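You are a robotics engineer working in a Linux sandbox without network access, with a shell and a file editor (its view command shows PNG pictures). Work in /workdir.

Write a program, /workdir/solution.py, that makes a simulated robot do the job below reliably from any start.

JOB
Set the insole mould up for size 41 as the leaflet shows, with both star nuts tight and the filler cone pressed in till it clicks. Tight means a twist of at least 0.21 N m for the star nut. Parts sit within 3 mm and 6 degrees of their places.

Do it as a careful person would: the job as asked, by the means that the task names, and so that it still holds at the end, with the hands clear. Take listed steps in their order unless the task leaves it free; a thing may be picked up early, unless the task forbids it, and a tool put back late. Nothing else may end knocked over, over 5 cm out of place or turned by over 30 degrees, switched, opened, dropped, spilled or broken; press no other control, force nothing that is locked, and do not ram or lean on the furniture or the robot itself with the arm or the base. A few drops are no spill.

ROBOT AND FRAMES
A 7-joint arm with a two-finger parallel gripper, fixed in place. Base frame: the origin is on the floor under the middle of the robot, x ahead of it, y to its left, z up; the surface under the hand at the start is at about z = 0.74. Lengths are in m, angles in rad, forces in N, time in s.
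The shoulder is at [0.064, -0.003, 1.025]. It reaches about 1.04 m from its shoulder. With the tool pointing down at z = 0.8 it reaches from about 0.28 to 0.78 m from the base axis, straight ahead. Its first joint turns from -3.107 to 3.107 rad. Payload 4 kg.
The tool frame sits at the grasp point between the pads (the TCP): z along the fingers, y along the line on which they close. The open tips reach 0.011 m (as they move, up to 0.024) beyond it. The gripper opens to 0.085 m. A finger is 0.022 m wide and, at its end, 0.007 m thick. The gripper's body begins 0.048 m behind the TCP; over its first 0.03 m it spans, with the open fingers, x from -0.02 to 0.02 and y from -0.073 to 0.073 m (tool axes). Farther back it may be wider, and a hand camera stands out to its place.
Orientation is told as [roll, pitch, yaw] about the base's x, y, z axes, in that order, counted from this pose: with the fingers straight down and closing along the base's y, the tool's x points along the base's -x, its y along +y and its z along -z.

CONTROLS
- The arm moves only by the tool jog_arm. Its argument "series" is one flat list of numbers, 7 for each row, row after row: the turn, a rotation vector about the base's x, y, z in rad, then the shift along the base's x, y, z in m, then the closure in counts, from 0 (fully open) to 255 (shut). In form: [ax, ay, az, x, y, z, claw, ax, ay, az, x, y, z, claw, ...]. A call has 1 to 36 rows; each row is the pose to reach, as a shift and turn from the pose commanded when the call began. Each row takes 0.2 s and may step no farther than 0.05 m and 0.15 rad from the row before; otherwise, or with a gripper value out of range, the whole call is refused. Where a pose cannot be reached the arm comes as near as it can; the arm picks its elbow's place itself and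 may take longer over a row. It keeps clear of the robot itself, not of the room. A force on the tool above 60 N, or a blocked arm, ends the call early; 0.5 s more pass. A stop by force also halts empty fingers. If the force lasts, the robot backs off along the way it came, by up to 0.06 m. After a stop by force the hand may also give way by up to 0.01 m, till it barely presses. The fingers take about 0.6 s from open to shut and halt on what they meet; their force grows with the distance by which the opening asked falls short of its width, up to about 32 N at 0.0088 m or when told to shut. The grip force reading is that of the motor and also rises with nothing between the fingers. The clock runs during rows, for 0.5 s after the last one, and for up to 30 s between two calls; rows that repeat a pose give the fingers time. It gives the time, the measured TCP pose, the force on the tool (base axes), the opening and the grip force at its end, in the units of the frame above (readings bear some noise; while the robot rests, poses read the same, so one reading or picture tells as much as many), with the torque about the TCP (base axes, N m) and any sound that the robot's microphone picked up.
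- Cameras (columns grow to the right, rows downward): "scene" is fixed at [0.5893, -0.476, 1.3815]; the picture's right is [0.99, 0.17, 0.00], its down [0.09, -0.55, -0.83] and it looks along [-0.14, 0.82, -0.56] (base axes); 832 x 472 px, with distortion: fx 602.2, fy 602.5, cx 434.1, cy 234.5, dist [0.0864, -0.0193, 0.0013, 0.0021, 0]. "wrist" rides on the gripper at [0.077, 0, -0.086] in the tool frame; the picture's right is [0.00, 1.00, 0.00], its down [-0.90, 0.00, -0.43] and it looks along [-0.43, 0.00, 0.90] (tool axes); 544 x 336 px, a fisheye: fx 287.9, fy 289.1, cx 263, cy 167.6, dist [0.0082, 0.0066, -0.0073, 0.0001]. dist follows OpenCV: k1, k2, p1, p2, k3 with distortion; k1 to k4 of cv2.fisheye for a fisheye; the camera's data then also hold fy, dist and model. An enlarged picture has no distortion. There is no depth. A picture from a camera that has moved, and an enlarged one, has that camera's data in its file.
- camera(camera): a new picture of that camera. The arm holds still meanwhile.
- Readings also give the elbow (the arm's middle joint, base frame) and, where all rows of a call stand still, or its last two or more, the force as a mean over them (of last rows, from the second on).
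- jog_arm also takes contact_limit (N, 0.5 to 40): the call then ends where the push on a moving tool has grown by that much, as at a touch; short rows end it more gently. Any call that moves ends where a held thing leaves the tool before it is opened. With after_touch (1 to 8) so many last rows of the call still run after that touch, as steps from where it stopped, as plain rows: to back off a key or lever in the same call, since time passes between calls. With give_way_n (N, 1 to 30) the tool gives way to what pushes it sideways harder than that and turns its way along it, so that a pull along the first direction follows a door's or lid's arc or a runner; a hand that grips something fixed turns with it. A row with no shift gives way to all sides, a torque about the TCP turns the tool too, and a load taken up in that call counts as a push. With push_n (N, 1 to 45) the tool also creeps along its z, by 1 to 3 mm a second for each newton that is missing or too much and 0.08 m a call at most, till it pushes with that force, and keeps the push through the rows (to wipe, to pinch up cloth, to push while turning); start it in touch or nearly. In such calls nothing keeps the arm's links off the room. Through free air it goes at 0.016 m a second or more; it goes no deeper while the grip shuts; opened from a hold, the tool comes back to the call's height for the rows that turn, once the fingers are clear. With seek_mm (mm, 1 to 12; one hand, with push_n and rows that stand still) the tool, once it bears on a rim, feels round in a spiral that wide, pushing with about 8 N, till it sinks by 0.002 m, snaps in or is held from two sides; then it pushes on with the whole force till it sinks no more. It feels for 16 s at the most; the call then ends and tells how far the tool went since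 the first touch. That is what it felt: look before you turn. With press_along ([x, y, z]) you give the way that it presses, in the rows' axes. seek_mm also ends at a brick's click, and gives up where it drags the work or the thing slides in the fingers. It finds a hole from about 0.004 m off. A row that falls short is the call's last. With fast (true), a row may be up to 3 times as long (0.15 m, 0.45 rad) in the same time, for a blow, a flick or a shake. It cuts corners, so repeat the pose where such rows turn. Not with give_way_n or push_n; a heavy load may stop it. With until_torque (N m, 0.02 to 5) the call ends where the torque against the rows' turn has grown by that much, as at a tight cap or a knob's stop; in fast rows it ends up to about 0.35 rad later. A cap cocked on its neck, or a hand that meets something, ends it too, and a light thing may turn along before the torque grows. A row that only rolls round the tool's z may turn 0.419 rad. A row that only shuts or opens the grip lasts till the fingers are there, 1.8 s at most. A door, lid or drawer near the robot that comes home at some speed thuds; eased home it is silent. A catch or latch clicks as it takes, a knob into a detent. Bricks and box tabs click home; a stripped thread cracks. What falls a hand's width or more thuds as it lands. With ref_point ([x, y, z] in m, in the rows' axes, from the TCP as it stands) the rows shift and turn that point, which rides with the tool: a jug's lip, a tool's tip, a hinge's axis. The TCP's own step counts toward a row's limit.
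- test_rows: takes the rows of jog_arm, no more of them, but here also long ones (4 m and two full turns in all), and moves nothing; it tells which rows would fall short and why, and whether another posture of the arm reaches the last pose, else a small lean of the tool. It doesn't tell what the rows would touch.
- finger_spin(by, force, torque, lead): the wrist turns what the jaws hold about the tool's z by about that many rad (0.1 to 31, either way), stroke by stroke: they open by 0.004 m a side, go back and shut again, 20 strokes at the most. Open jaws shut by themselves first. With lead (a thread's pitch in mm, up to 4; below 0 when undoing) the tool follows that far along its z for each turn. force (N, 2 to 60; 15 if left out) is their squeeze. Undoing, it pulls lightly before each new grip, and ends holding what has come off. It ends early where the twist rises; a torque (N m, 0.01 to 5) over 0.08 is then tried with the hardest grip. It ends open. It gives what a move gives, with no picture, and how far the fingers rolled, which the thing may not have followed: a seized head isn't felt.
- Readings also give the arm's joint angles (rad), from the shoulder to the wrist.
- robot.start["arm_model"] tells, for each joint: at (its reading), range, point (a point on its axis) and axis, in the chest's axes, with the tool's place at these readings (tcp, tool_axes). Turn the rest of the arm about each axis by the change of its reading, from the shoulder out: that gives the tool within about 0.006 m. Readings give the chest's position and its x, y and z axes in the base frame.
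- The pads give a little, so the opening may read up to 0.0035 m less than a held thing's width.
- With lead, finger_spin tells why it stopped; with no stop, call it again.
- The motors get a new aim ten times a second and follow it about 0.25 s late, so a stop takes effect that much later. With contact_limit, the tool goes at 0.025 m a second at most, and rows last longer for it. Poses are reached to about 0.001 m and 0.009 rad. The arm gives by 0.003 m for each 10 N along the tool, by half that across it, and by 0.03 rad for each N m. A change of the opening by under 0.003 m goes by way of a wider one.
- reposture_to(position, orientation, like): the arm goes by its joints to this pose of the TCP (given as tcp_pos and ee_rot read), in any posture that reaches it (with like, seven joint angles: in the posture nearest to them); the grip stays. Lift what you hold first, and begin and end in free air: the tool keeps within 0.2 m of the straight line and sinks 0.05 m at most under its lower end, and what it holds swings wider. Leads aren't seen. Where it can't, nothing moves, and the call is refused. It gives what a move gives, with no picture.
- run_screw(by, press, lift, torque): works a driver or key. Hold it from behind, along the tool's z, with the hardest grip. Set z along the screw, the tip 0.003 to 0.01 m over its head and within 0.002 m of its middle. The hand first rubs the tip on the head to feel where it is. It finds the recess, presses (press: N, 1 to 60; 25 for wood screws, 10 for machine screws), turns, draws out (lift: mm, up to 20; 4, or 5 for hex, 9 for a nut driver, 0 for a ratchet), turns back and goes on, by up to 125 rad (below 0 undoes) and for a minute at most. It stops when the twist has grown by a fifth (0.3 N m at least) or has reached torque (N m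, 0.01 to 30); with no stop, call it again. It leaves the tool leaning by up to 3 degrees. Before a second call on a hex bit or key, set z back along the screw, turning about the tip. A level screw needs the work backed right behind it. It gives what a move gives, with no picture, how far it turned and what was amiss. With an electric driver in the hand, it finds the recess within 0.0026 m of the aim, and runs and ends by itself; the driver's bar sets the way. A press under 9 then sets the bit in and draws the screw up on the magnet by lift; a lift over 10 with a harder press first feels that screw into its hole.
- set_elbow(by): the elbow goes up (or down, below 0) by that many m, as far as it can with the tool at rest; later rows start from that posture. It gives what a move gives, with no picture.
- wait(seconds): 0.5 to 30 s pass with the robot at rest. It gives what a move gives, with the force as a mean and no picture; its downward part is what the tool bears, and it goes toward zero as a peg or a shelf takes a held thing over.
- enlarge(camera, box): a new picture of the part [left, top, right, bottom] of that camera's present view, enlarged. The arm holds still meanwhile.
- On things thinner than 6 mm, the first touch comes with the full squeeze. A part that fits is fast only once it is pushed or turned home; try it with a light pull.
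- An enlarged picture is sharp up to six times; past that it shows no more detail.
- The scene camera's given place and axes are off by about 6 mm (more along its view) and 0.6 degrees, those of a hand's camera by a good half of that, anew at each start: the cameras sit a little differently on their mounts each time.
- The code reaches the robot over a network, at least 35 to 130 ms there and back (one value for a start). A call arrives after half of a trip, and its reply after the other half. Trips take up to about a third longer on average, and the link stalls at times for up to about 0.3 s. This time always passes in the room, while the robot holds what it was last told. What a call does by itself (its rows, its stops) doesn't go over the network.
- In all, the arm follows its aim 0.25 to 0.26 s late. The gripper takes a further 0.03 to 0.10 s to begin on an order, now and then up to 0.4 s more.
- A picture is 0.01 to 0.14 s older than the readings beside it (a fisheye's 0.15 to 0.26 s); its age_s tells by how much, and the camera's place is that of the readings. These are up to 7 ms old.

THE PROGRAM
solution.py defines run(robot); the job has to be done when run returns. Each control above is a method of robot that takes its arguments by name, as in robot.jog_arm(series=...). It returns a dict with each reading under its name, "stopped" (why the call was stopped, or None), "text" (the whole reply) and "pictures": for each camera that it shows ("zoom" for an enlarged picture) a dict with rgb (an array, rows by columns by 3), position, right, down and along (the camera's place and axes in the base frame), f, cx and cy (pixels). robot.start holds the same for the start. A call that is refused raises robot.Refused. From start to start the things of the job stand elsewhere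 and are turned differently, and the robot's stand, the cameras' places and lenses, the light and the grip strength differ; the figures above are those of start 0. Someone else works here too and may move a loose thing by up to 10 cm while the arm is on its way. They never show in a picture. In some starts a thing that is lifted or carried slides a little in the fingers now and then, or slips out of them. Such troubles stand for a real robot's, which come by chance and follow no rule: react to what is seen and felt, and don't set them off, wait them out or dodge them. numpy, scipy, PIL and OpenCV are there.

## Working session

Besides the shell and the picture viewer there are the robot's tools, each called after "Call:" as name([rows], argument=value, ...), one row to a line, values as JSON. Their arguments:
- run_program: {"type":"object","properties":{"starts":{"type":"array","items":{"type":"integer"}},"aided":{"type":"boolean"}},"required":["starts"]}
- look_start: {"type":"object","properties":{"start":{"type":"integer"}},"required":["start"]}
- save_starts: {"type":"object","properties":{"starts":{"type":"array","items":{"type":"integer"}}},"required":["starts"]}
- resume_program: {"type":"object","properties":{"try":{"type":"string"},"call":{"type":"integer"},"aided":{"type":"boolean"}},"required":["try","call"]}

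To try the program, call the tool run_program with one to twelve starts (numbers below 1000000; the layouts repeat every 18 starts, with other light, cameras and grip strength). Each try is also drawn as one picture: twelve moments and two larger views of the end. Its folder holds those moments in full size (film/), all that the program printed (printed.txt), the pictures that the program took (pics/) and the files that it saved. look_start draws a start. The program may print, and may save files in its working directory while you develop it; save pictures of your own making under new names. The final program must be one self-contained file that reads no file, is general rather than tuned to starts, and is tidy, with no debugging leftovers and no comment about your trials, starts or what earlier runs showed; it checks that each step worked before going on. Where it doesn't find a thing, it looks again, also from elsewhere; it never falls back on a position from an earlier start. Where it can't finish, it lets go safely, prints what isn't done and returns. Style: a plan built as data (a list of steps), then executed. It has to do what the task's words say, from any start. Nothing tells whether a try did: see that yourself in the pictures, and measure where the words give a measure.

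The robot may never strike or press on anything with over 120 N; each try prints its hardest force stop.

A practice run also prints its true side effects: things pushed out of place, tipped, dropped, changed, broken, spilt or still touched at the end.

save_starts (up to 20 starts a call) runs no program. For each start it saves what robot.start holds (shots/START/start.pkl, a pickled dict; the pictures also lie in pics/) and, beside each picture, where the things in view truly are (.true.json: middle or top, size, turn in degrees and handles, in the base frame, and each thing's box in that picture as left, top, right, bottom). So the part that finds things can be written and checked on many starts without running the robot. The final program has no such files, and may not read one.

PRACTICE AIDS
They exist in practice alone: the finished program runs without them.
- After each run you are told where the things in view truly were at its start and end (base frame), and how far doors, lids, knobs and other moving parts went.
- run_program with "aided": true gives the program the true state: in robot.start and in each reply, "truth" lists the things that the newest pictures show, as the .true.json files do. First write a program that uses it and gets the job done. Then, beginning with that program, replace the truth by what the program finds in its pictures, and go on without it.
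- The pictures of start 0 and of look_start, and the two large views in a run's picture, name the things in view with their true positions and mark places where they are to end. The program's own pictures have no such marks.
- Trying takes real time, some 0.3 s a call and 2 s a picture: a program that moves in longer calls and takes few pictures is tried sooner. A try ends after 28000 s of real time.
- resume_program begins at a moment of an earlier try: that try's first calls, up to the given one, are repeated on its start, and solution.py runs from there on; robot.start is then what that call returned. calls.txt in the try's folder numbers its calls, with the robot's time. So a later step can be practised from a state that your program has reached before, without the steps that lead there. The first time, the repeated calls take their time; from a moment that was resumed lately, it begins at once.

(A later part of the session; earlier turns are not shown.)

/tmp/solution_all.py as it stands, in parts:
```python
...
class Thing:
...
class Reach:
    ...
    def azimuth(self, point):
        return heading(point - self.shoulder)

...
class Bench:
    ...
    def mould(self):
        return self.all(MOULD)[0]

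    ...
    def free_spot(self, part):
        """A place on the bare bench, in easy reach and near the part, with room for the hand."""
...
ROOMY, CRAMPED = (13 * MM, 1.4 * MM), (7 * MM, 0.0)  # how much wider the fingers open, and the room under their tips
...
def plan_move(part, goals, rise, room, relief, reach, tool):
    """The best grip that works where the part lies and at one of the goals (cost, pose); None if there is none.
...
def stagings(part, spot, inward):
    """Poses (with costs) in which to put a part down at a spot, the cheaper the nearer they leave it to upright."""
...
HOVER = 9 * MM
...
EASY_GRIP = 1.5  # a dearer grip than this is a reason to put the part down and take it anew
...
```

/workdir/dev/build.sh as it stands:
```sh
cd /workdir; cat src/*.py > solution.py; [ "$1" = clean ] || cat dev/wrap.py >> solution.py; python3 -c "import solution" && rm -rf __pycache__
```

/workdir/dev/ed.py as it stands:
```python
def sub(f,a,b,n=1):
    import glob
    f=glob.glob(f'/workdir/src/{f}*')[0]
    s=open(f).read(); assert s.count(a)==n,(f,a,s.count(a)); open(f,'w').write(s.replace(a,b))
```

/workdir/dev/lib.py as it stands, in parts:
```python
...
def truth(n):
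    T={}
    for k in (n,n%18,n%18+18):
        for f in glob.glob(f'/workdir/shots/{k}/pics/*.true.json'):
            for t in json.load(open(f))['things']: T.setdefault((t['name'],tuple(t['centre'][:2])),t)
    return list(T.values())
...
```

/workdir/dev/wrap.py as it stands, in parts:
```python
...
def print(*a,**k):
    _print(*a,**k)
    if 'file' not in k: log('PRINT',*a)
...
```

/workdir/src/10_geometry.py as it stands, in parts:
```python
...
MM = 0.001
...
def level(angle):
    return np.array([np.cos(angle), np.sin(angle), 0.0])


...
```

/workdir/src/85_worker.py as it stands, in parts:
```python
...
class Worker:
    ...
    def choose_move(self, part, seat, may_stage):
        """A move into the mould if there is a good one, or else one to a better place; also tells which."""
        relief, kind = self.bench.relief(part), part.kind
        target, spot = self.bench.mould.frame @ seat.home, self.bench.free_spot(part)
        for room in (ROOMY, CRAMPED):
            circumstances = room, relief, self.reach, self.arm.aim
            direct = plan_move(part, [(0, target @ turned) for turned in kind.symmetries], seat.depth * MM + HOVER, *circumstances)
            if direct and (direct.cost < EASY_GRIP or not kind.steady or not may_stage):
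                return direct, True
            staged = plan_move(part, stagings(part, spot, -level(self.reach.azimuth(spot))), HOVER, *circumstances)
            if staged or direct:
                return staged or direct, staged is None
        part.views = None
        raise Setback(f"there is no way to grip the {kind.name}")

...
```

```bash
cd /workdir && grep -n "choose_move\|recognise.*plate" runs/018_start45/trace.txt | grep -e "->" -e recog | cut -c1-200; grep -n "recognise.*plate" runs/018_start38/trace.txt runs/018_start42/trace.txt | cut -c1-200; diff src_018/30_arm.py src/30_arm.py | head -50
```

```text
38:  64 #42   recognise clear plate q0.88 (67.8 688.1 781.1 y41.8 t1.3) err[-0.2  2.1 -1.9] y42 t0
44:  69 #44  -> choose_move [Move(c0.75 w21 lean>5 goal(322.2 506.0 761.0 y-45.7 t0.0)) True]
69: 104 #64  -> choose_move [Move(c1.22 w28 lean>10 goal(285.7 548.6 761.0 y-30.7 t0.0)) True]
95: 143 #88  -> choose_move [Move(c1.58 w26 lean>35 goal(568.0 36.0 750.6 y167.6 t30.0)) False]
104: 150 #92  -> choose_move [Move(c1.96 w26 lean>41 goal(568.0 36.0 750.9 y165.0 t30.0)) False]
126: 183 #114  -> choose_move [Move(c1.56 w26 lean>30 goal(572.0 40.0 750.6 y168.4 t30.0)) False]
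149: 210 #132  -> choose_move [Move(c5.23 w18 lean>53 goal(572.0 40.0 753.0 y76.8 t90.0)) False]
171: 249 #155  -> choose_move [Move(c2.24 w18 lean>38 goal(360.3 467.7 761.0 y-45.7 t0.0)) True]
203: 308 #179  -> choose_move [Move(c1.49 w18 lean>35 goal(644.0 116.0 752.6 y73.5 t30.0)) False]
216: 320 #186  -> choose_move [Move(c5.32 w18 lean>45 goal(644.0 116.0 753.0 y-76.1 t90.0)) False]
225: 329 #190  -> choose_move [Move(c6.18 w18 lean>60 goal(644.0 116.0 753.0 y-76.0 t90.0)) False]
248: 373 #213  -> choose_move [Move(c2.31 w18 lean>45 goal(360.3 467.7 761.0 y-45.7 t0.0)) True]
286: 455 #252  -> choose_move [Move(c0.54 w18 lean>0 goal(360.3 467.8 761.0 y-45.7 t0.0)) True]
295: 460 #256  -> choose_move [Move(c0.98 w18 lean>10 goal(360.3 467.8 761.0 y-45.7 t0.0)) True]
320: 482 #273  -> choose_move [Move(c0.93 w17 lean>0 goal(430.3 410.4 761.0 y-0.7 t0.0)) True]
346: 527 #294  -> choose_move [Move(c0.55 w20 lean>0 goal(394.6 438.4 761.0 y134.3 t0.0)) True]
372: 558 #313  -> choose_move [Move(c0.35 w10 lean>0 goal(224.8 539.6 776.5 y-0.7 t0.0)) True]
398: 588 #333  -> choose_move [Move(c0.35 w10 lean>0 goal(409.0 350.5 776.5 y-0.7 t0.0)) True]
424: 636 #355  -> choose_move [Move(c0.33 w16 lean>0 goal(352.7 479.9 789.0 y-45.7 t0.0)) True]
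450: 687 #376  -> choose_move [Move(c0.42 w29 lean>0 goal(311.9 440.2 795.8 y14.3 t0.0)) True]
484: 919 #410  -> choose_move [Move(c0.40 w29 lean>0 goal(393.2 519.9 795.8 y14.3 t0.0)) True]
512:1170 #437  -> choose_move [Move(c0.53 w40 lean>0 goal(407.5 419.3 794.5 y-0.7 t0.0)) True]
544:1205 #459  -> choose_move [Move(c0.53 w40 lean>0 goal(407.5 419.3 794.5 y-0.7 t0.0)) True]
runs/018_start38/trace.txt:38:  65 #42   recognise clear plate q0.68 (156.0 725.4 783.0 y45.3 t0.0) err[-0.   0.4  0. ] y45 t0
runs/018_start42/trace.txt:41:  69 #44   recognise clear plate q0.88 (114.5 680.0 782.7 y42.9 t1.4) err[-0.5  1.  -0.3] y43 t0
140c140
<         self.claw, self.sounds = 0.0, []
---
>         self.claw, self.latch = 0.0, None
148,149c148,149
<         self.force = np.array(reply["contact_force"])
<         self.sounds += re.findall(r"heard: (\w+)", reply["text"])
---
>         heard = re.findall(r"snap|pop", "".join(re.findall(r"heard: .*", reply["text"])))
>         self.latch = heard[-1] if heard else self.latch
175a176,177
>         if rest and (length(self.aim[:3, 3] - self.position) > 3 * MM or length(rotvec(self.aim @ inverse(self.tool))) > 0.03):
>             self.aim = self.tool
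```

```bash
cd /workdir && python3 - <<'E'
exec(open('/workdir/dev/lib.py').read())
for n in (25,27):
    for t in truth(n): print(n,t['name'],t['centre'],t['yaw'],t['tilt'],t['foot_top_z'])
E
```

```text
25 insole mould [0.462, 0.433, 0.767] -45.0 0 [0.74, 0.794]
25 heel core [0.353, 0.231, 0.747] 60.0 0 [0.74, 0.754]
25 arch core [0.496, 0.261, 0.747] 136.0 0 [0.74, 0.754]
25 gold size plug [0.594, 0.078, 0.765] -46.0 0 [0.758, 0.772]
25 ball core [0.572, 0.202, 0.765] -46.0 0 [0.758, 0.772]
25 toe core [0.424, 0.3, 0.747] 173.0 0 [0.74, 0.754]
25 guide pin [0.666, 0.299, 0.767] 134.0 0 [0.745, 0.79]
25 guide pin [0.736, 0.227, 0.767] 134.0 0 [0.745, 0.79]
25 clear mould plate [0.149, 0.729, 0.769] 126.0 0 [0.749, 0.789]
25 star nut [0.364, 0.334, 0.749] -76.0 0 [0.74, 0.759]
25 star nut [0.494, 0.574, 0.749] 17.0 0 [0.74, 0.759]
25 filler cone [0.687, 0.018, 0.764] 128.0 0 [0.74, 0.789]
25 grey size plug [0.553, 0.122, 0.765] -46.0 0 [0.758, 0.772]
25 mould parts board [0.629, 0.194, 0.749] -46.0 0 [0.74, 0.758]
25 guide pin [0.667, 0.299, 0.767] 134.0 0 [0.745, 0.79]
27 insole mould [0.353, 0.479, 0.767] -46.0 0 [0.74, 0.794]
27 heel core [0.219, 0.443, 0.747] 97.0 0 [0.74, 0.754]
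27 arch core [0.716, 0.31, 0.747] -96.0 0 [0.74, 0.754]
27 gold size plug [0.487, 0.118, 0.765] -43.0 0 [0.758, 0.772]
27 ball core [0.458, 0.241, 0.765] -43.0 0 [0.758, 0.772]
27 toe core [0.391, 0.209, 0.765] 169.0 0 [0.758, 0.772]
27 guide pin [0.546, 0.343, 0.767] 137.0 0 [0.745, 0.79]
27 guide pin [0.619, 0.275, 0.767] 137.0 0 [0.745, 0.79]
27 clear mould plate [0.068, 0.686, 0.783] 42.0 0 [0.763, 0.803]
27 star nut [0.254, 0.388, 0.749] 65.0 0 [0.74, 0.759]
27 star nut [0.05, 0.497, 0.758] 126.0 0 [0.749, 0.768]
27 filler cone [0.334, 0.322, 0.764] 4.0 0 [0.74, 0.789]
27 grey size plug [0.443, 0.159, 0.765] -43.0 0 [0.758, 0.772]
27 mould parts board [0.515, 0.236, 0.749] -43.0 0 [0.74, 0.758]
```

```bash
cd /workdir && python3 - <<'E'
exec(open('/workdir/dev/ed.py').read())
sub('85','''        target, spot = self.bench.mould.frame @ seat.home, self.bench.free_spot(part)
        for room in (ROOMY, CRAMPED):
            circumstances = room, relief, self.reach, self.arm.aim
            direct = plan_move(part, [(0, target @ turned) for turned in kind.symmetries], seat.depth * MM + HOVER, *circumstances)
            if direct and (direct.cost < EASY_GRIP or not kind.steady or not may_stage):
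                return direct, True
            staged = plan_move(part, stagings(part, spot, -level(self.reach.azimuth(spot))), HOVER, *circumstances)
            if staged or direct:
                return staged or direct, staged is None
''','''        homes = [(0, self.bench.mould.frame @ seat.home @ turned) for turned in kind.symmetries]
        spot, rise = self.bench.free_spot(part), seat.depth * MM + HOVER
        for room in (ROOMY, CRAMPED):
            circumstances = room, relief, self.reach, self.arm.aim
            direct = plan_move(part, homes, rise, *circumstances)
            if direct and (direct.cost < EASY_GRIP or not kind.steady or not may_stage):
                return direct, True
            staged = plan_move(part, stagings(part, spot, -level(self.reach.azimuth(spot))), HOVER, *circumstances)
            if staged and direct:
                onward = plan_move(Thing(kind, staged.goal), homes, rise, *circumstances)
                staged = staged if onward and max(staged.cost, onward.cost) < direct.cost - 0.4 else None
            if staged or direct:
                return staged or direct, staged is None
''')
E
python3 dev/p1.py 20 22 34 19 2>&1 | cut -c1-400; sh dev/build.sh
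```

```text
20 !clear plate q0.54 e3 y0 2.0s | !size plug 41 q0.75 e18 y3 0.3s | !ball core q0.59 e18 y180 0.2s | !guide pin q0.85 e18 y-134 0.1s | arch 0.7/w21 | heel 1.8/w28/15>15 8s | plug 0.6/w18 | toe 1.0/w17 | ball 0.5/w20 | pin 0.4/w10/5>5 | pin 0.5/w10/10>10 | plat 0.4/w16/10>10 | nut 0.4/w29 | nut 0.5/w29/10>10 | cone 0.8/w40/20>20
22 !clear plate q0.50 e2 y0 1.9s | arch 0.7/w21 | heel 1.5/w28/15>15 4s | plug 0.6/w18 | toe 1.4/w17/15>15 | ball 0.5/w20 | pin 0.4/w10 | pin 0.4/w10/5>5 | plat 0.3/w16 | nut 0.4/w29 | nut 0.4/w29/5>5 | cone 0.8/w40/15>15
34 !clear plate q0.36 e8 y1 1.2s | arch 1.4/w39/10>10 | heel 1.5/w28/15>15 4s | plug 0.6/w18 | toe 1.0/w17 | ball 0.5/w20 | pin 0.4/w10 | pin 0.4/w10/5>5 | plat 0.3/w16 | nut 0.4/w29 | nut 0.4/w29 | cone 0.5/w40/5>5
19 !clear plate q0.49 e1 y0 1.8s | arch 0.7/w21 | heel 1.3/w28/5>5 | plug 0.6/w18 | toe 1.0/w17 | ball 0.5/w20 | pin 0.4/w10 | pin 0.4/w10 | plat 0.4/w16/10>10 | nut 0.4/w29 | nut 0.4/w29 | cone S3.3/w40/5>5 1.6/w40/33>44
```

Call:
run_program(starts=[55,56,60,63], aided=true)

```text
start 55: the program ran to its end; ended at 901 s after 327 calls; force stops 0; side effects: none; picture: runs/019_start55/film.png
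truly, at the start (base frame, m): insole mould middle [0.4, 0.369, 0.767], turned -137.0 degrees; heel core middle [0.577, 0.365, 0.747], turned 63.0 degrees; arch core middle [0.681, 0.103, 0.747], turned -70.0 degrees; gold size plug middle [0.528, 0.074, 0.765], turned -45.0 degrees; ball core middle [0.502, 0.198, 0.765], turned -45.0 degrees; toe core middle [0.702, 0.209, 0.765], turned 8.0 degrees; guide pin middle [0.594, 0.297, 0.767], turned 135.0 degrees; guide pin middle [0.665, 0.227, 0.767], turned 135.0 degrees; clear mould plate middle [0.055, 0.728, 0.768], turned -44.0 degrees; star nut middle [0.266, 0.525, 0.749], turned 26.0 degrees; star nut middle [0.189, 0.419, 0.749], turned -125.0 degrees; filler cone middle [0.655, 0.368, 0.755], turned -56.0 degrees; mould lid board middle [0.147, 0.635, 0.751], turned -45.0 degrees
truly, at the end (base frame, m): insole mould middle [0.4, 0.369, 0.767], turned -137.0 degrees; heel core middle [0.47, 0.434, 0.761], turned 93.0 degrees; arch core middle [0.427, 0.398, 0.761], turned -138.0 degrees; gold size plug middle [0.388, 0.362, 0.761], turned -137.0 degrees; ball core middle [0.357, 0.328, 0.761], turned 43.0 degrees; toe core middle [0.328, 0.293, 0.761], turned 6.0 degrees; guide pin middle [0.463, 0.495, 0.776], turned 133.0 degrees; guide pin middle [0.269, 0.316, 0.776], turned 132.0 degrees; clear mould plate middle [0.4, 0.369, 0.789], turned -138.0 degrees; star nut middle [0.361, 0.411, 0.788], turned 21.0 degrees; star nut middle [0.438, 0.327, 0.788], turned -158.0 degrees; filler cone middle [0.336, 0.316, 0.795], turned -51.0 degrees; grey size plug middle [0.485, 0.116, 0.765], turned -45.0 degrees; mould parts board middle [0.559, 0.191, 0.749], turned -45.0 degrees; mould lid board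 middle [0.147, 0.635, 0.751], turned -45.0 degrees; mould leaflet middle [0.629, 0.593, 0.873], turned -34.0 degrees
setback: the filler cone left the fingers
done: the mould is set up for size 41
t=901 calls=327

start 56: the program ran to its end; ended at 942 s after 375 calls; force stops 0; side effects: none; picture: runs/019_start56/film.png
truly, at the start (base frame, m): insole mould middle [0.481, 0.51, 0.767], turned -32.0 degrees; heel core middle [0.75, 0.168, 0.747], turned -8.0 degrees; arch core middle [0.636, 0.097, 0.747], turned 123.0 degrees; gold size plug middle [0.607, 0.154, 0.765], turned -45.0 degrees; ball core middle [0.582, 0.278, 0.765], turned -45.0 degrees; toe core middle [0.676, 0.156, 0.747], turned 17.0 degrees; guide pin middle [0.674, 0.377, 0.767], turned 135.0 degrees; guide pin middle [0.745, 0.306, 0.767], turned 135.0 degrees; clear mould plate middle [0.156, 0.725, 0.783], turned 45.0 degrees; star nut middle [0.197, 0.507, 0.749], turned 129.0 degrees; star nut middle [0.365, 0.351, 0.749], turned -103.0 degrees; filler cone middle [0.839, 0.246, 0.764], turned 52.0 degrees; grey size plug middle [0.564, 0.197, 0.765], turned -45.0 degrees; mould parts board middle [0.639, 0.271, 0.749], turned -45.0 degrees
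truly, at the end (base frame, m): insole mould middle [0.48, 0.51, 0.767], turned -32.0 degrees; heel core middle [0.399, 0.561, 0.761], turned -58.0 degrees; arch core middle [0.445, 0.528, 0.761], turned -32.0 degrees; gold size plug middle [0.49, 0.501, 0.761], turned -32.0 degrees; ball core middle [0.531, 0.48, 0.761], turned -32.0 degrees; toe core middle [0.573, 0.461, 0.761], turned -133.0 degrees; guide pin middle [0.342, 0.537, 0.776], turned 132.0 degrees; guide pin middle [0.566, 0.398, 0.776], turned 135.0 degrees; clear mould plate middle [0.481, 0.51, 0.789], turned -32.0 degrees; star nut middle [0.51, 0.559, 0.788], turned -171.0 degrees; star nut middle [0.45, 0.462, 0.788], turned -110.0 degrees; filler cone middle [0.549, 0.462, 0.795], turned 50.0 degrees; mould leaflet middle [0.704, 0.662, 0.873], turned -48.0 degrees; mould parts board middle [0.639, 0.271, 0.749], turned -45.0 degrees; grey size plug middle [0.564, 0.197, 0.765], turned -45.0 degrees
setback: the arch core left the fingers
done: the mould is set up for size 41
t=942 calls=375

start 60: the program ran to its end; ended at 1126 s after 473 calls; force stops 0; side effects: none; picture: runs/019_start60/film.png
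truly, at the start (base frame, m): insole mould middle [0.422, 0.46, 0.767], turned -56.0 degrees; heel core middle [0.339, 0.27, 0.747], turned -115.0 degrees; arch core middle [0.621, 0.37, 0.75], turned 132.0 degrees; gold size plug middle [0.536, 0.083, 0.765], turned -45.0 degrees; ball core middle [0.511, 0.207, 0.765], turned -45.0 degrees; toe core middle [0.236, 0.359, 0.747], turned 56.0 degrees; guide pin middle [0.603, 0.306, 0.767], turned 135.0 degrees; guide pin middle [0.674, 0.235, 0.767], turned 135.0 degrees; clear mould plate middle [0.115, 0.679, 0.783], turned 43.0 degrees; star nut middle [0.295, 0.636, 0.758], turned 26.0 degrees; star nut middle [0.152, 0.567, 0.758], turned 126.0 degrees; filler cone middle [0.458, 0.085, 0.764], turned -51.0 degrees; grey size plug middle [0.494, 0.126, 0.765], turned -45.0 degrees; mould parts board middle [0.568, 0.2, 0.749], turned -45.0 degrees
truly, at the end (base frame, m): insole mould middle [0.422, 0.46, 0.767], turned -56.0 degrees; heel core middle [0.368, 0.539, 0.761], turned -156.0 degrees; arch core middle [0.397, 0.491, 0.761], turned -56.0 degrees; gold size plug middle [0.428, 0.446, 0.761], turned -56.0 degrees; ball core middle [0.456, 0.412, 0.761], turned -56.0 degrees; toe core middle [0.486, 0.377, 0.761], turned 62.0 degrees; guide pin middle [0.306, 0.541, 0.776], turned 139.0 degrees; guide pin middle [0.455, 0.323, 0.776], turned 136.0 degrees; clear mould plate middle [0.422, 0.46, 0.789], turned -55.0 degrees; star nut middle [0.375, 0.428, 0.788], turned -14.0 degrees; star nut middle [0.469, 0.492, 0.788], turned 105.0 degrees; filler cone middle [0.465, 0.39, 0.795], turned -47.0 degrees; mould leaflet middle [0.577, 0.627, 0.873], turned -48.0 degrees; mould parts board middle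 [0.568, 0.2, 0.749], turned -45.0 degrees; grey size plug middle [0.494, 0.126, 0.765], turned -45.0 degrees
setback: the fingers did not close well on the arch core
setback: the fingers did not close well on the arch core
setback: the fingers did not close well on the arch core
setback: the toe core left the fingers
done: the mould is set up for size 41
t=1126 calls=473

start 63: the program ran to its end; ended at 899 s after 344 calls; force stops 0; side effects: none; picture: runs/019_start63/film.png
truly, at the start (base frame, m): insole mould middle [0.353, 0.479, 0.767], turned -46.0 degrees; heel core middle [0.219, 0.443, 0.747], turned 97.0 degrees; arch core middle [0.716, 0.31, 0.747], turned -96.0 degrees; gold size plug middle [0.487, 0.118, 0.765], turned -43.0 degrees; ball core middle [0.458, 0.241, 0.765], turned -43.0 degrees; toe core middle [0.391, 0.209, 0.765], turned 169.0 degrees; guide pin middle [0.546, 0.343, 0.767], turned 137.0 degrees; guide pin middle [0.619, 0.275, 0.767], turned 137.0 degrees; clear mould plate middle [0.068, 0.686, 0.783], turned 42.0 degrees; star nut middle [0.254, 0.388, 0.749], turned 65.0 degrees; star nut middle [0.05, 0.497, 0.758], turned 126.0 degrees; filler cone middle [0.334, 0.322, 0.764], turned 4.0 degrees; mould lid board middle [0.096, 0.655, 0.751], turned -48.0 degrees
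truly, at the end (base frame, m): insole mould middle [0.353, 0.479, 0.767], turned -46.0 degrees; heel core middle [0.286, 0.548, 0.761], turned 140.0 degrees; arch core middle [0.323, 0.505, 0.761], turned -46.0 degrees; gold size plug middle [0.361, 0.466, 0.761], turned -46.0 degrees; ball core middle [0.395, 0.437, 0.761], turned -46.0 degrees; toe core middle [0.43, 0.409, 0.761], turned 168.0 degrees; guide pin middle [0.225, 0.539, 0.776], turned 135.0 degrees; guide pin middle [0.409, 0.35, 0.776], turned 140.0 degrees; clear mould plate middle [0.352, 0.479, 0.789], turned -46.0 degrees; star nut middle [0.312, 0.439, 0.788], turned 55.0 degrees; star nut middle [0.394, 0.518, 0.788], turned 116.0 degrees; filler cone middle [0.407, 0.417, 0.795], turned 4.0 degrees; mould parts board middle [0.515, 0.236, 0.749], turned -43.0 degrees; mould leaflet middle [0.526, 0.685, 0.873], turned -31.0 degrees; grey size plug middle [0.443, 0.159, 0.765], turned -43.0 degrees; mould lid board middle [0.096, 0.655, 0.751], turned -48.0 degrees
done: the mould is set up for size 41
t=899 calls=344
```

```bash
cd /workdir && ls runs/019_start55 | head -8; cut -c1-210 runs/019_start55/trace.txt | head -120
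```

```text
calls.pkl
calls.txt
film
film.png
o024_1.jpg
o026_2.jpg
o028_3.jpg
o030_4.jpg
   0 #0 survey
  17 #12  fixture leaflet (616.0 576.3 872.4 y-33.1 t62.0) 
  17 #12  fixture mould (397.0 368.5 740.0 y-137.8 t0.0) err[ -3.   -0.5 -27. ] y-137 t0
  36 #24  fit calibrate mould s0.98 d [2.8 0.3 0. ] [0.  0.  0.4] err[ -0.1  -0.3 -27. ] y-137 t0
  36 #24  mount [0.6 2.4 6.6] [0.3 0.  0.1] (399.9 368.7 740.0 y-137.3 t0.0)
  36 #24  fixture leaflet (615.9 573.6 872.4 y-33.5 t62.0) err[-13.1 -19.4  -0.6] y-34 t0
  36 #24  fixture parts board (558.2 191.3 740.0 y135.2 t0.0) err[-0.8  0.3 -9. ] y-45 t0
  36 #24  fixture lid board (145.6 634.3 740.0 y-44.9 t0.0) err[ -1.4  -0.7 -11. ] y-45 t0
  36 #24  examine size plug 41(527.5 70.0 756.0 y0.0 t0.0) [527.5  70.  756. ]
  43 #26   recognise size plug 41 1 q0.77 (527.8 73.8 765.0 y-44.0 t0.0) err[-0.2 -0.2  0. ] y-45 t0
  43 #26   -> examine True
  43 #26  examine arch core(677.5 107.5 756.0 y0.0 t0.0) [677.5 107.5 756. ]
  46 #28   recognise arch core 1 q0.98 (681.3 102.7 747.0 y-69.9 t0.0) err[ 0.3 -0.3  0. ] y-70 t0
  46 #28   -> examine True
  46 #28  examine size plug 43(484.3 116.8 768.0 y0.0 t0.0) [484.3 116.8 768. ]
  49 #30   recognise size plug 43 1 q0.90 (485.0 116.0 765.0 y135.4 t0.0) err[0. 0. 0.] y-45 t0
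  49 #30   -> examine True
  49 #30  examine toe core(705.0 210.0 756.0 y0.0 t0.0) [705. 210. 756.]
  52 #32   recognise toe core 1 q0.81 (702.0 209.4 765.0 y1.3 t0.0) err[0.  0.4 0. ] y8 t0
  52 #32   -> examine True
  52 #32  examine guide pin(664.2 227.1 768.0 y0.0 t0.0) [664.2 227.1 768. ]
  54 #34   recognise guide pin 1 q0.78 (664.6 226.2 767.5 y1.9 t0.0) err[-0.4 -0.8  0.5] y135 t0
  54 #34   -> examine True
  54 #34  examine ball core(502.5 197.5 756.0 y0.0 t0.0) [502.5 197.5 756. ]
  56 #36   recognise ball core 1 q0.90 (502.5 198.5 765.0 y135.3 t0.0) err[0.5 0.5 0. ] y-45 t0
  56 #36   -> examine True
  56 #36  examine guide pin(593.2 297.6 768.0 y0.0 t0.0) [593.2 297.6 768. ]
  59 #38   recognise guide pin 1 q0.80 (593.7 296.2 767.5 y-0.4 t0.0) err[-0.3 -0.8  0.5] y135 t0
  59 #38   -> examine True
  59 #38  examine filler cone(657.5 377.5 756.0 y0.0 t0.0) [657.5 377.5 756. ]
  62 #40   recognise filler cone 1 q0.78 (654.7 367.5 755.4 y72.1 t74.9) err[-0.3 -0.5  0.4] y-56 t75
  62 #40   -> examine True
  62 #40  examine heel core(570.0 365.0 756.0 y0.0 t0.0) [570. 365. 756.]
  64 #42   recognise heel core 1 q0.92 (576.7 364.6 747.0 y-0.7 t0.0) err[-0.3 -0.4  0. ] y63 t0
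  64 #42   -> examine True
  64 #42  examine star nut(267.5 522.5 756.0 y0.0 t0.0) [267.5 522.5 756. ]
  68 #44   recognise star nut 1 q0.93 (266.1 524.8 749.5 y26.2 t0.0) err[ 0.1 -0.2  0.5] y26 t0
  68 #44   -> examine True
  68 #44  examine star nut(190.0 415.0 756.0 y0.0 t0.0) [190. 415. 756.]
  71 #46   recognise star nut 1 q0.96 (189.0 419.2 749.5 y55.0 t0.0) err[-0.   0.2  0.5] y-125 t0
  71 #46   -> examine True
  71 #46  examine clear plate(51.0 724.0 780.0 y0.0 t0.0) [ 51. 724. 780.]
  74 #48   recognise clear plate 1 q0.70 (57.1 727.2 769.0 y-44.5 t0.0) err[ 2.1 -0.8  1. ] y-44 t3
  85 #52   recognise clear plate 3 q0.71 (55.4 728.4 766.8 y-43.9 t3.0) err[ 0.4  0.4 -1.2] y-44 t3
  85 #52   -> examine True
  85 #52 place arch core
  85 #52  is_home arch core(681.3 102.7 747.0 y-69.9 t0.0) arch core
  85 #52   -> is_home False
  85 #52  choose_move arch core(681.3 102.7 747.0 y-69.9 t0.0) arch core True
  85 #52   -> choose_move [Move(c0.67 w21 lean>0 goal(426.8 398.5 761.0 y-137.3 t0.0)) True]
  85 #52  pick arch core(681.3 102.7 747.0 y-69.9 t0.0) Move(c0.67 w21 lean>0 goal(426.8 398.5 761.0 y-137.3 t0.0))
  99 #55   confirm arch core(681.3 102.7 747.0 y-69.9 t0.0)
  99 #56    fit confirm arch core s0.98 d [ 0.1  0.  -0. ] [-0.   0.   0.1] err[ 0.5 -0.3  0. ] y-70 t0
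  99 #56    -> confirm True
 102 #58   settle 0 [-0.1  0.3 -0.3] [ 2.6 -1.2 -3.8] w34.7
 105 #60   -> pick True
 105 #60  insert arch core
 110 #61   mould_is_in_place
 110 #62    fit mould_is_in_place mould s0.88 d [0.  0.4 0. ] [ 0. -0. -0.] err[ -0.1   0.2 -27. ] y-137 t0
 110 #62    -> mould_is_in_place True
 110 #62   hover (426.8 398.5 761.0 y-137.3 t0.0) 0.0050 mould(399.9 368.7 740.0 y-137.3 t0.0)
 113 #65    fit measure_grip arch core s0.95 d [-0.2 -0.2  0. ] [-0.   0.   0.1] err[ 0.4  0.1 -0. ] y-138 t0
 113 #65    GRIP [-0.2 -0.2  0. ] [-0.   0.   0.1] err[ 0.4  0.1 -0. ] y-138 t0
 113 #65    fit hover mould s1.00 d [-0.1 -0.2  0. ] [-0.  0. -0.] err[ -0.2  -0.5 -27. ] y-137 t0
 113 #65    settle 0 [-0.4 -0.2 -0. ] [ 0.6 -3.6 -1.3] w21.4
 113 #65    -> hover (426.8 398.3 761.0 y-137.3 t0.0)
 113 #65   press (426.8 398.3 761.0 y-137.3 t0.0) 0.0050
 113 #65    lower (426.8 398.3 761.0 y-137.3 t0.0) 3
 117 #66     * jog_arm {'contact_limit': 3} stopped in row 15: the force on the tool changed by as much as was asked; the commanded po  [427.  398.5 784.7] F [0.3, -0.5, 0.4] w21.4
 117 #66     -> lower 0.0001
 117 #66    -> press 0.0001
 117 #66   -> insert (426.6 398.3 761.0 y-137.3 t0.0)
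 117 #66  let_go
 120 #69  sits arch core(426.6 398.3 761.0 y-137.3 t0.0) .
 120 #69   fit sits arch core s0.99 d [ 0.3 -0.   0. ] [-0.  0. -0.] err[-0.1  0.2  0. ] y-138 t0
 120 #69   -> sits True
 120 #69 place heel core
 120 #69  is_home heel core(576.7 364.6 747.0 y-0.7 t0.0) heel core
 120 #69   -> is_home False
 120 #69  choose_move heel core(576.7 364.6 747.0 y-0.7 t0.0) heel core True
 120 #69   -> choose_move [Move(c1.58 w28 lean>10 goal(470.5 433.8 761.0 y27.7 t0.0)) True]
 120 #69  pick heel core(576.7 364.6 747.0 y-0.7 t0.0) Move(c1.58 w28 lean>10 goal(470.5 433.8 761.0 y27.7 t0.0))
 130 #72   confirm heel core(576.7 364.6 747.0 y-0.7 t0.0)
 130 #73    fit confirm heel core s0.99 d [ 0.   0.2 -0. ] [-0.  -0.  -1.6] err[-0.3 -0.3  0. ] y63 t0
 130 #73    -> confirm True
 134 #75   settle 0 [ 0.  -0.3  0.4] [-2.3  1.  -1.5] w41.5
 136 #77   -> pick True
 136 #77  insert heel core
 139 #78   mould_is_in_place
 139 #79    fit mould_is_in_place mould s0.97 d [-0.1  0.1  0. ] [ 0.  -0.  -0.1] err[ -0.2  -0.2 -27. ] y-137 t0
 139 #79    -> mould_is_in_place True
 139 #79   hover (470.5 433.8 761.0 y27.7 t0.0) 0.0050 mould(399.9 368.7 740.0 y-137.3 t0.0)
 142 #82    fit measure_grip heel core s0.95 d [-0.6  0.  -0. ] [-0. -0. -0.] err[ 1.  -0.8 -1.2] y93 t0
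 142 #82    GRIP [-0.6  0.  -0. ] [-0. -0. -0.] err[ 1.  -0.8 -1.2] y93 t0
 142 #82    fit hover mould s0.80 d [ 0.4 -0.1  0. ] [0. 0. 0.] err[  0.2  -0.4 -27. ] y-137 t0
 142 #82    settle 0 [ 0.1 -0.4 -0.2] [ 0.7  4.8 -2.1] w27.9
 142 #82    -> hover (470.8 433.7 761.0 y27.7 t0.0)
 142 #82   press (470.8 433.7 761.0 y27.7 t0.0) 0.0050
 142 #82    lower (470.8 433.7 761.0 y27.7 t0.0) 3
 146 #83     * jog_arm {'contact_limit': 3} stopped in row 15: the force on the tool changed by as much as was asked; the commanded po  [474.7 431.2 785.6] F [0.6, 0.4, -0.6] w27.9
 146 #83     -> lower -0.0009
 146 #83    -> press -0.0009
 146 #83   -> insert (471.1 433.5 761.0 y27.7 t0.0)
 146 #83  let_go
 149 #86  sits heel core(471.1 433.5 761.0 y27.7 t0.0) .
 149 #86   fit sits heel core s1.00 d [-0.7  0.6  0. ] [-0.  -0.  -1.1] err[0.4 0.1 0. ] y93 t0
 149 #86   -> sits True
 149 #86 place size plug 41
 149 #86  is_home size plug 41(527.8 73.8 765.0 y-44.0 t0.0) size plug 41
 149 #86   -> is_home False
 149 #86  choose_move size plug 41(527.8 73.8 765.0 y-44.0 t0.0) size plug 41 True
 149 #86   -> choose_move [Move(c0.56 w18 lean>0 goal(387.5 361.4 761.0 y-137.3 t0.0)) True]
 149 #86  pick size plug 41(527.8 73.8 765.0 y-44.0 t0.0) Move(c0.56 w18 lean>0 goal(387.5 361.4 761.0 y-137.3 t0.0))
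 154 #88   confirm size plug 41(527.8 73.8 765.0 y-44.0 t0.0)
 154 #89    fit confirm size plug 41 s0.99 d [ 0.1 -0.  -0. ] [-0.  -0.  -0.7] err[-0.1 -0.2  0. ] y-45 t0
 154 #89    -> confirm True
 159 #93   settle 2 [ 0.2 -0.3  0.2] [ 0.  -2.8 -4.1] w30.6
 162 #95   -> pick True
 162 #95  insert size plug 41
 167 #96   mould_is_in_place
```

View /workdir/runs/019_start55/film.png

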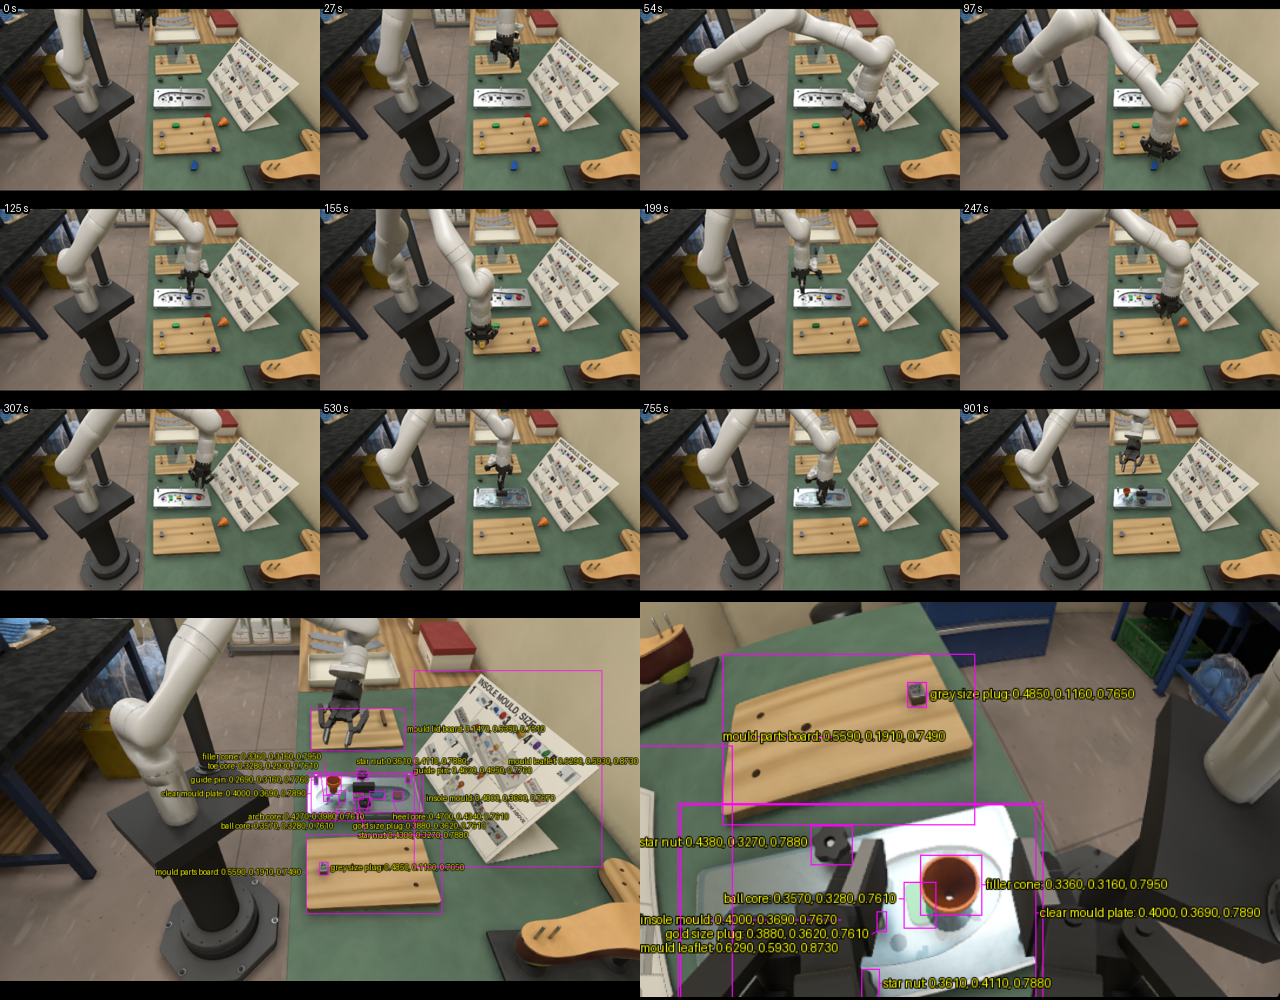

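```bash
cd /workdir && cat > dev/tr.sh <<'E'
#!/bin/sh
# tr.sh run from_pattern nlines : condensed trace
grep -v -e "is_home" -e " confirm " -e "-> confirm True" -e " mould_is_in_place$" -e "-> mould_is_in_place True" -e "  choose_move" -e "^ *[0-9]* #[0-9]* *pick " -e "  lower " -e "  press " -e "-> press" -e "  hover " -e "-> hover" -e " sits .* \.$" -e "-> sits True" -e "-> examine True" -e "let_go" -e "-> pick True" -e "fit measure_grip" runs/$1*/trace.txt | sed -e 's/: the force on the tool changed by as much as was asked; the commanded po//' -e 's/  */ /g' | awk -v a="$2" -v b="$3" '{n=substr($2,2)+0; if ($2 !~ /^#/ || (n>=a && n<=b)) print}' | cut -c1-200
E
chmod +x dev/tr.sh; grep -n "place \|tighten \|click \|PRINT\|check " runs/019_start55/trace.txt | cut -c1-100; dev/tr.sh 019_start55 215 330
```

```text
46:  85 #52 place arch core
59: 110 #62    fit mould_is_in_place mould s0.88 d [0.  0.4 0. ] [ 0. -0. -0.] err[ -0.1   0.2 -27. 
60: 110 #62    -> mould_is_in_place True
77: 120 #69 place heel core
90: 139 #79    fit mould_is_in_place mould s0.97 d [-0.1  0.1  0. ] [ 0.  -0.  -0.1] err[ -0.2  -0.2
91: 139 #79    -> mould_is_in_place True
108: 149 #86 place size plug 41
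121: 167 #97    fit mould_is_in_place mould s0.80 d [-0.1  0.2  0. ] [ 0. -0. -0.] err[ -0.2  -0.1 -
122: 167 #97    -> mould_is_in_place True
139: 182 #108 place toe core
152: 199 #118    fit mould_is_in_place mould s0.96 d [-0.2  0.3  0. ] [ 0.   0.  -0.1] err[ -0.3   0
153: 199 #118    -> mould_is_in_place True
170: 210 #125 place ball core
183: 228 #137    fit mould_is_in_place mould s0.89 d [0.  0.2 0. ] [ 0. -0. -0.] err[ -0.1  -0.1 -27
184: 228 #137    -> mould_is_in_place True
201: 242 #148 place guide pin
214: 259 #159    fit mould_is_in_place mould s1.00 d [-1.2  0.4 -0. ] [ 0.   0.  -0.5] err[ -1.4   0
215: 259 #159    -> mould_is_in_place True
232: 270 #166 place guide pin
245: 288 #176    fit mould_is_in_place mould s1.00 d [-0.3  0.2  0. ] [ 0. -0.  0.] err[ -0.5  -0.1 
246: 288 #176    -> mould_is_in_place True
263: 302 #185 check arch core heel core size plug 41 toe core ball core guide pin guide pin
285: 316 #199 place clear plate
298: 336 #209    fit mould_is_in_place mould s0.97 d [-1.2  0.1 -0. ] [ 0. -0. -0.] err[ -1.3  -0.2 
299: 336 #209    -> mould_is_in_place True
315: 355 #220 place star nut
328: 372 #231    fit mould_is_in_place mould s0.98 d [-2.1 -1.3  0. ] [-0.  -0.  -0.1] err[ -2.2  -1
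329: 372 #231    -> mould_is_in_place False
348: 389 #241 tighten star nut
359: 581 #252 place star nut
372: 597 #262    fit mould_is_in_place mould s0.96 d [ 0.9  0.2 -0. ] [ 0.  -0.   0.1] err[  0.    0
373: 597 #262    -> mould_is_in_place True
390: 612 #273 tighten star nut
401: 808 #284 place filler cone
415: 828 #293 PRINT setback: the filler cone left the fingers
418: 831 #295 place filler cone
436: 864 #312    fit mould_is_in_place mould s1.00 d [ 1.1 -1.3 -0. ] [-0.  -0.   0.1] err[  0.2  -1
437: 864 #312    -> mould_is_in_place False
462: 899 #326 click filler cone
463: 899 #326 PRINT done: the mould is set up for size 41
 345 #216 settle 4 [ 0.4 -1. -0.2] [-5.2 -5.4 -0.8] w16.0
 352 #217 -> lower -0.0014
 352 #217 -> insert (399.3 368.5 789.0 y-137.3 t0.0)
 355 #220 fit sits clear plate s0.65 d [ 0.5 0.6 -0. ] [-0. 0. -0.5] err[-0.1 0.1 0. ] y-138 t0
 355 #220 place star nut
 355 #220 -> choose_move [Move(c0.42 w29 lean>0 goal(361.2 410.6 795.8 y42.7 t0.0)) True]
 366 #227 settle 1 [0.2 0.2 0.2] [ 0. -0. -4.1] w41.6
 369 #229 insert star nut
 372 #231 fit mould_is_in_place mould s0.98 d [-2.1 -1.3 0. ] [-0. -0. -0.1] err[ -2.2 -1.6 -27. ] y-137 t0
 372 #231 -> mould_is_in_place False
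 372 #231 refind_mould
 375 #233 fit refind_mould mould s0.99 d [-0.7 0.6 0. ] [-0. -0. -0.1] err[ -0.9 0.3 -27. ] y-137 t0
 381 #236 GRIP [-0.3 -0. 0. ] [-0. 0. -0.] err[-0.6 -0.2 0.5] y42 t0
 381 #236 fit hover mould s0.40 d [ 0.7 -0.8 -0. ] [0. 0. 0.] err[ -0.1 -0.5 -27. ] y-137 t0
 382 #237 settle 1 [-0.2 -0.4 0. ] [-3.7 -3.4 3.1] w28.0
 386 #238 * jog_arm {'contact_limit': 3} stopped in row 15 [361.3 411.1 814.2] F [-0.6, 0.1, -0.1] w28.0
 386 #238 -> lower 0.0000
 386 #238 -> insert (360.9 410.7 795.8 y42.5 t0.0)
 389 #241 fit sits star nut s0.97 d [ 0.2 -0.1 0. ] [-0. -0. 0.5] err[ 0.2 -0.4 -0.2] y43 t0
 389 #241 tighten star nut
 389 #241 straddle [361.2 410.6 793.8] 0.0440 1.0472
 394 #244 settle 0 [-0.4 0.1 -0.2] [ 0. 0. -0.7] w44.1
 396 #246 * jog_arm {'contact_limit': 2} stopped in row 3s [360.9 410.6 816. ] F [-0.3, -0.3, -0.3] w28.0
 458 #247 * finger_spin {'by': 25, 'lead': 1.25, 'torque': 0.3} None fingers rolled: 15.882 [361.5 411.1 814.1] F [0.2, -1.3, 0.4] w42.4
 530 #248 * finger_spin {'by': 25, 'lead': 1.25, 'torque': 0.3} None fingers rolled: 15.708 [361.2 411.3 811.8] F [-0.6, -0.4, -0.2] w42.4
 578 #249 * finger_spin {'by': 25, 'lead': 1.25, 'torque': 0.3} the twist at the wrist rose to the torque asked for fingers rolled: 6.301 [360.6 410.7 811.1] F [0.2, 0.2, 0.9] w42.4
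 581 #252 fit sits star nut s0.96 d [ 0. 0.3 -0. ] [ 0. -0. -2.6] err[ 0.2 -0.1 0.5] y21 t0
 581 #252 place star nut
 581 #252 -> choose_move [Move(c0.42 w29 lean>0 goal(437.7 327.3 795.8 y42.5 t0.0)) True]
 590 #258 settle 0 [-0. -0. 0.3] [ 0.3 4. -3.1] w42.6
 593 #260 insert star nut
 597 #262 fit mould_is_in_place mould s0.96 d [ 0.9 0.2 -0. ] [ 0. -0. 0.1] err[ 0. 0.4 -27. ] y-137 t0
 600 #265 GRIP [-0.3 0.1 0. ] [ 0. 0. -0.1] err[ 0.1 0.4 -0.4] y-138 t1
 600 #265 fit hover mould s0.30 d [ 0.3 -0.3 -0. ] [0. 0. 0.] err[ -0.5 -0.1 -27. ] y-137 t0
 605 #269 settle 4 [ 0.6 -0. 0.5] [ 3.4 4.2 -6.7] w27.8
 609 #270 * jog_arm {'contact_limit': 3} stopped in row 15 [438.5 326.8 814.2] F [-1.1, 0.3, 0.3] w27.8
 609 #270 -> lower -0.0001
 609 #270 -> insert (438.2 326.8 795.8 y42.5 t0.0)
 612 #273 fit sits star nut s0.99 d [-0.2 -0.2 0. ] [ 0. -0. -0.2] err[ 0. -0.4 -0.2] y-138 t0
 612 #273 tighten star nut
 612 #273 straddle [438. 326.6 793.8] 0.0440 1.0472
 617 #276 settle 0 [ 0.2 0.4 -0.1] [ 7.3 -0.4 4.9] w44.4
 620 #278 * jog_arm {'contact_limit': 2} stopped in row 2s [438. 326.8 816. ] F [-0.9, -0.2, -0.3] w28.1
 681 #279 * finger_spin {'by': 25, 'lead': 1.25, 'torque': 0.3} None fingers rolled: 15.01 [438.1 327. 812.9] F [0.8, 0.2, -0.4] w42.5
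 755 #280 * finger_spin {'by': 25, 'lead': 1.25, 'torque': 0.3} None fingers rolled: 15.708 [438.1 326.7 811.3] F [0.1, -0.2, -0.3] w42.5
 805 #281 * finger_spin {'by': 25, 'lead': 1.25, 'torque': 0.3} the twist at the wrist rose to the torque asked for fingers rolled: 6.946 [437.8 326.7 810.8] F [-0.2, 0.3, 0.1] w42.5
 808 #284 fit sits star nut s0.95 d [ 0.5 0. -0. ] [ 0. -0. -1.5] err[ 0.5 -0.4 0.5] y-158 t0
 808 #284 place filler cone
 808 #284 -> choose_move [Move(c3.32 w40 lean>5 goal(644.0 12.0 755.4 y162.1 t74.9)) False]
 819 #290 settle 0 [-0.3 -0.2 0.5] [ 0.4 -4.3 -3.8] w53.8
 822 #292 put_down (644.0 12.0 755.4 y162.1 t74.9)
 828 #293 * jog_arm {} stopped in row 23: the held thing left the tool; the commanded pose is now the measured on [627.3 17.2 808.9] F [-0.1, 0.0, 1.1] w0.2
 828 #293 PRINT setback: the filler cone left the fingers
 828 #293 free_hand
 831 #295 place filler cone
 831 #295 locate filler cone(643.7 11.9 750.0 y161.6 t74.7)
 832 #296 examine filler cone(643.7 11.9 750.0 y161.6 t74.7) [643.7 11.9 750. ] 0.0280
 834 #298 recognise filler cone 1 q0.84 (673.5 -1.4 755.4 y-24.0 t74.9) err[-0.5 0.6 0.4] y27 t75
 843 #302 recognise filler cone 3 q0.79 (674.1 -1.7 754.4 y-71.3 t74.1) err[ 0.1 0.3 -0.6] y27 t75
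 843 #302 -> choose_move [Move(c1.78 w40 lean>59 goal(336.7 316.1 794.5 y-77.5 t0.0)) True]
 855 #308 settle 0 [ 0.4 -0.5 -0.1] [-0.6 1.6 -5.4] w53.1
 858 #310 insert filler cone
 864 #312 fit mould_is_in_place mould s1.00 d [ 1.1 -1.3 -0. ] [-0. -0. 0.1] err[ 0.2 -1. -27. ] y-137 t0
 864 #312 -> mould_is_in_place False
 864 #312 refind_mould
 875 #315 fit refind_mould mould s0.99 d [0.3 0. 0. ] [-0. -0. 0.1] err[ -0.6 0.3 -27. ] y-137 t0
 888 #319 GRIP [-0.8 0. -1.1] [0. 1.9 0.1] err[-0.4 0.1 0.4] y-51 t2
 888 #319 fit hover clear plate s0.95 d [-0.6 1.4 -0. ] [0. 0. 0.] err[-1.2 2. 0. ] y-138 t0
 890 #320 settle 1 [-0.2 0.3 0.5] [ 1.2 -2.1 0.8] w39.5
 893 #321 * jog_arm {'contact_limit': 3} stopped in row 14 [331.8 325.2 825.8] F [-1.0, -1.1, 0.6] w39.5
 893 #321 -> lower 0.0037
 895 #322 * jog_arm {'contact_limit': 3} stopped in row 5s [331.8 325.6 823.3] F [-2.0, -0.3, 1.0] w39.5
 895 #322 -> lower 0.0012
 896 #323 * jog_arm {'contact_limit': 5} stopped in row 4s heard: snap [331.5 325. 822.4] F [-1.8, -1.7, 0.9] w39.5
 896 #323 -> lower 0.0003
 896 #323 -> insert (335.9 316.2 794.5 y-77.4 t0.0)
 899 #326 fit sits filler cone s0.96 d [ 0.2 -0.4 0. ] [-0. -0. -0.6] err[ 0. -0.2 -0.5] y-51 t0
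 899 #326 click filler cone
 899 #326 PRINT done: the mould is set up for size 41
```

```bash
cd /workdir && grep -n "PRINT" runs/019_start56/trace.txt runs/019_start60/trace.txt | cut -c1-120; dev/tr.sh 019_start56 52 110
```

```text
runs/019_start56/trace.txt:59: 110 #66 PRINT setback: the arch core left the fingers
runs/019_start56/trace.txt:512: 940 #374 PRINT done: the mould is set up for size 41
runs/019_start60/trace.txt:57: 114 #65 PRINT setback: the fingers did not close well on the arch core
runs/019_start60/trace.txt:75: 143 #82 PRINT setback: the fingers did not close well on the arch core
runs/019_start60/trace.txt:93: 181 #103 PRINT setback: the fingers did not close well on the arch core
runs/019_start60/trace.txt:231: 375 #217 PRINT setback: the toe core left the fingers
runs/019_start60/trace.txt:568:1124 #472 PRINT done: the mould is set up for size 41
 84 #53 recognise clear plate 3 q0.76 (156.1 725.6 781.7 y44.4 t0.1) err[ 0.1 0.6 -1.3] y45 t0
 84 #53 place arch core
 84 #53 -> choose_move [Move(c0.65 w21 lean>0 goal(444.8 528.5 761.0 y-32.2 t0.0)) True]
 104 #63 settle 4 [-0.2 -0. 0.9] [ 0.5 -0.8 -1. ] w34.1
 107 #65 insert arch core
 110 #66 * jog_arm {} stopped in row 14: the held thing left the tool; the commanded pose is now the measured on [583.4 331. 841.8] F [-0.6, 1.6, 0.7] w0.0
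 110 #66 PRINT setback: the arch core left the fingers
 110 #66 free_hand
 113 #68 place arch core
 113 #68 locate arch core(583.3 331.0 768.0 y-44.3 t0.2)
 114 #69 examine arch core(583.3 331.0 768.0 y-44.3 t0.2) [583.3 331. 768. ] 0.0280
 116 #71 recognise arch core 1 q0.28 (612.5 347.0 765.0 y134.3 t0.0) err[-7.5 7. 0. ] y134 t0
 116 #71 -> examine False
 119 #73 examine arch core(583.3 331.0 768.0 y-44.3 t0.2) [622.5 340. 756. ] 0.0280
 121 #75 recognise arch core 1 q0.83 (620.1 340.2 765.0 y134.1 t0.0) err[0.1 0.2 0. ] y134 t0
 130 #79 recognise arch core 3 q0.80 (620.1 340.2 765.0 y133.9 t0.0) err[0.1 0.2 0. ] y134 t0
 130 #79 -> choose_move [Move(c0.67 w21 lean>0 goal(444.8 528.5 761.0 y-32.2 t0.0)) True]
 141 #86 settle 1 [ 0.5 0.1 -0.3] [-4.8 5.1 -7.2] w34.8
 144 #88 insert arch core
 153 #91 fit mould_is_in_place mould s0.76 d [ 0.5 -0.1 0. ] [0. 0. 0.] err[ 0.1 0.2 -27. ] y-32 t0
 156 #94 GRIP [0. 0.1 0. ] [ 0. 0. -0.1] err[0.5 0.3 0.4] y-32 t0
 156 #94 fit hover mould s1.00 d [-0. 0.1 -0. ] [-0. -0. -0.] err[ -0.5 0.4 -27. ] y-32 t0
 161 #98 settle 4 [ 0.7 0.2 -0.3] [ 7. -2. 0.3] w20.7
 164 #99 * jog_arm {'contact_limit': 3} stopped in row 13 [444.8 528.4 784.4] F [-0.9, 0.5, -0.2] w20.7
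 164 #99 -> lower -0.0002
 164 #99 -> insert (445.0 528.3 761.0 y-32.2 t0.0)
 166 #102 fit sits arch core s0.99 d [-0. 0.1 0. ] [ 0. 0. -0.3] err[-0. 0.5 -0. ] y-32 t0
 166 #102 place heel core
 166 #102 -> choose_move [Move(c1.18 w28 lean>5 goal(399.3 561.4 761.0 y-47.2 t0.0)) True]
 178 #109 settle 1 [ 0.5 -0.1 0.1] [1.7 3.4 0.6] w40.9
```

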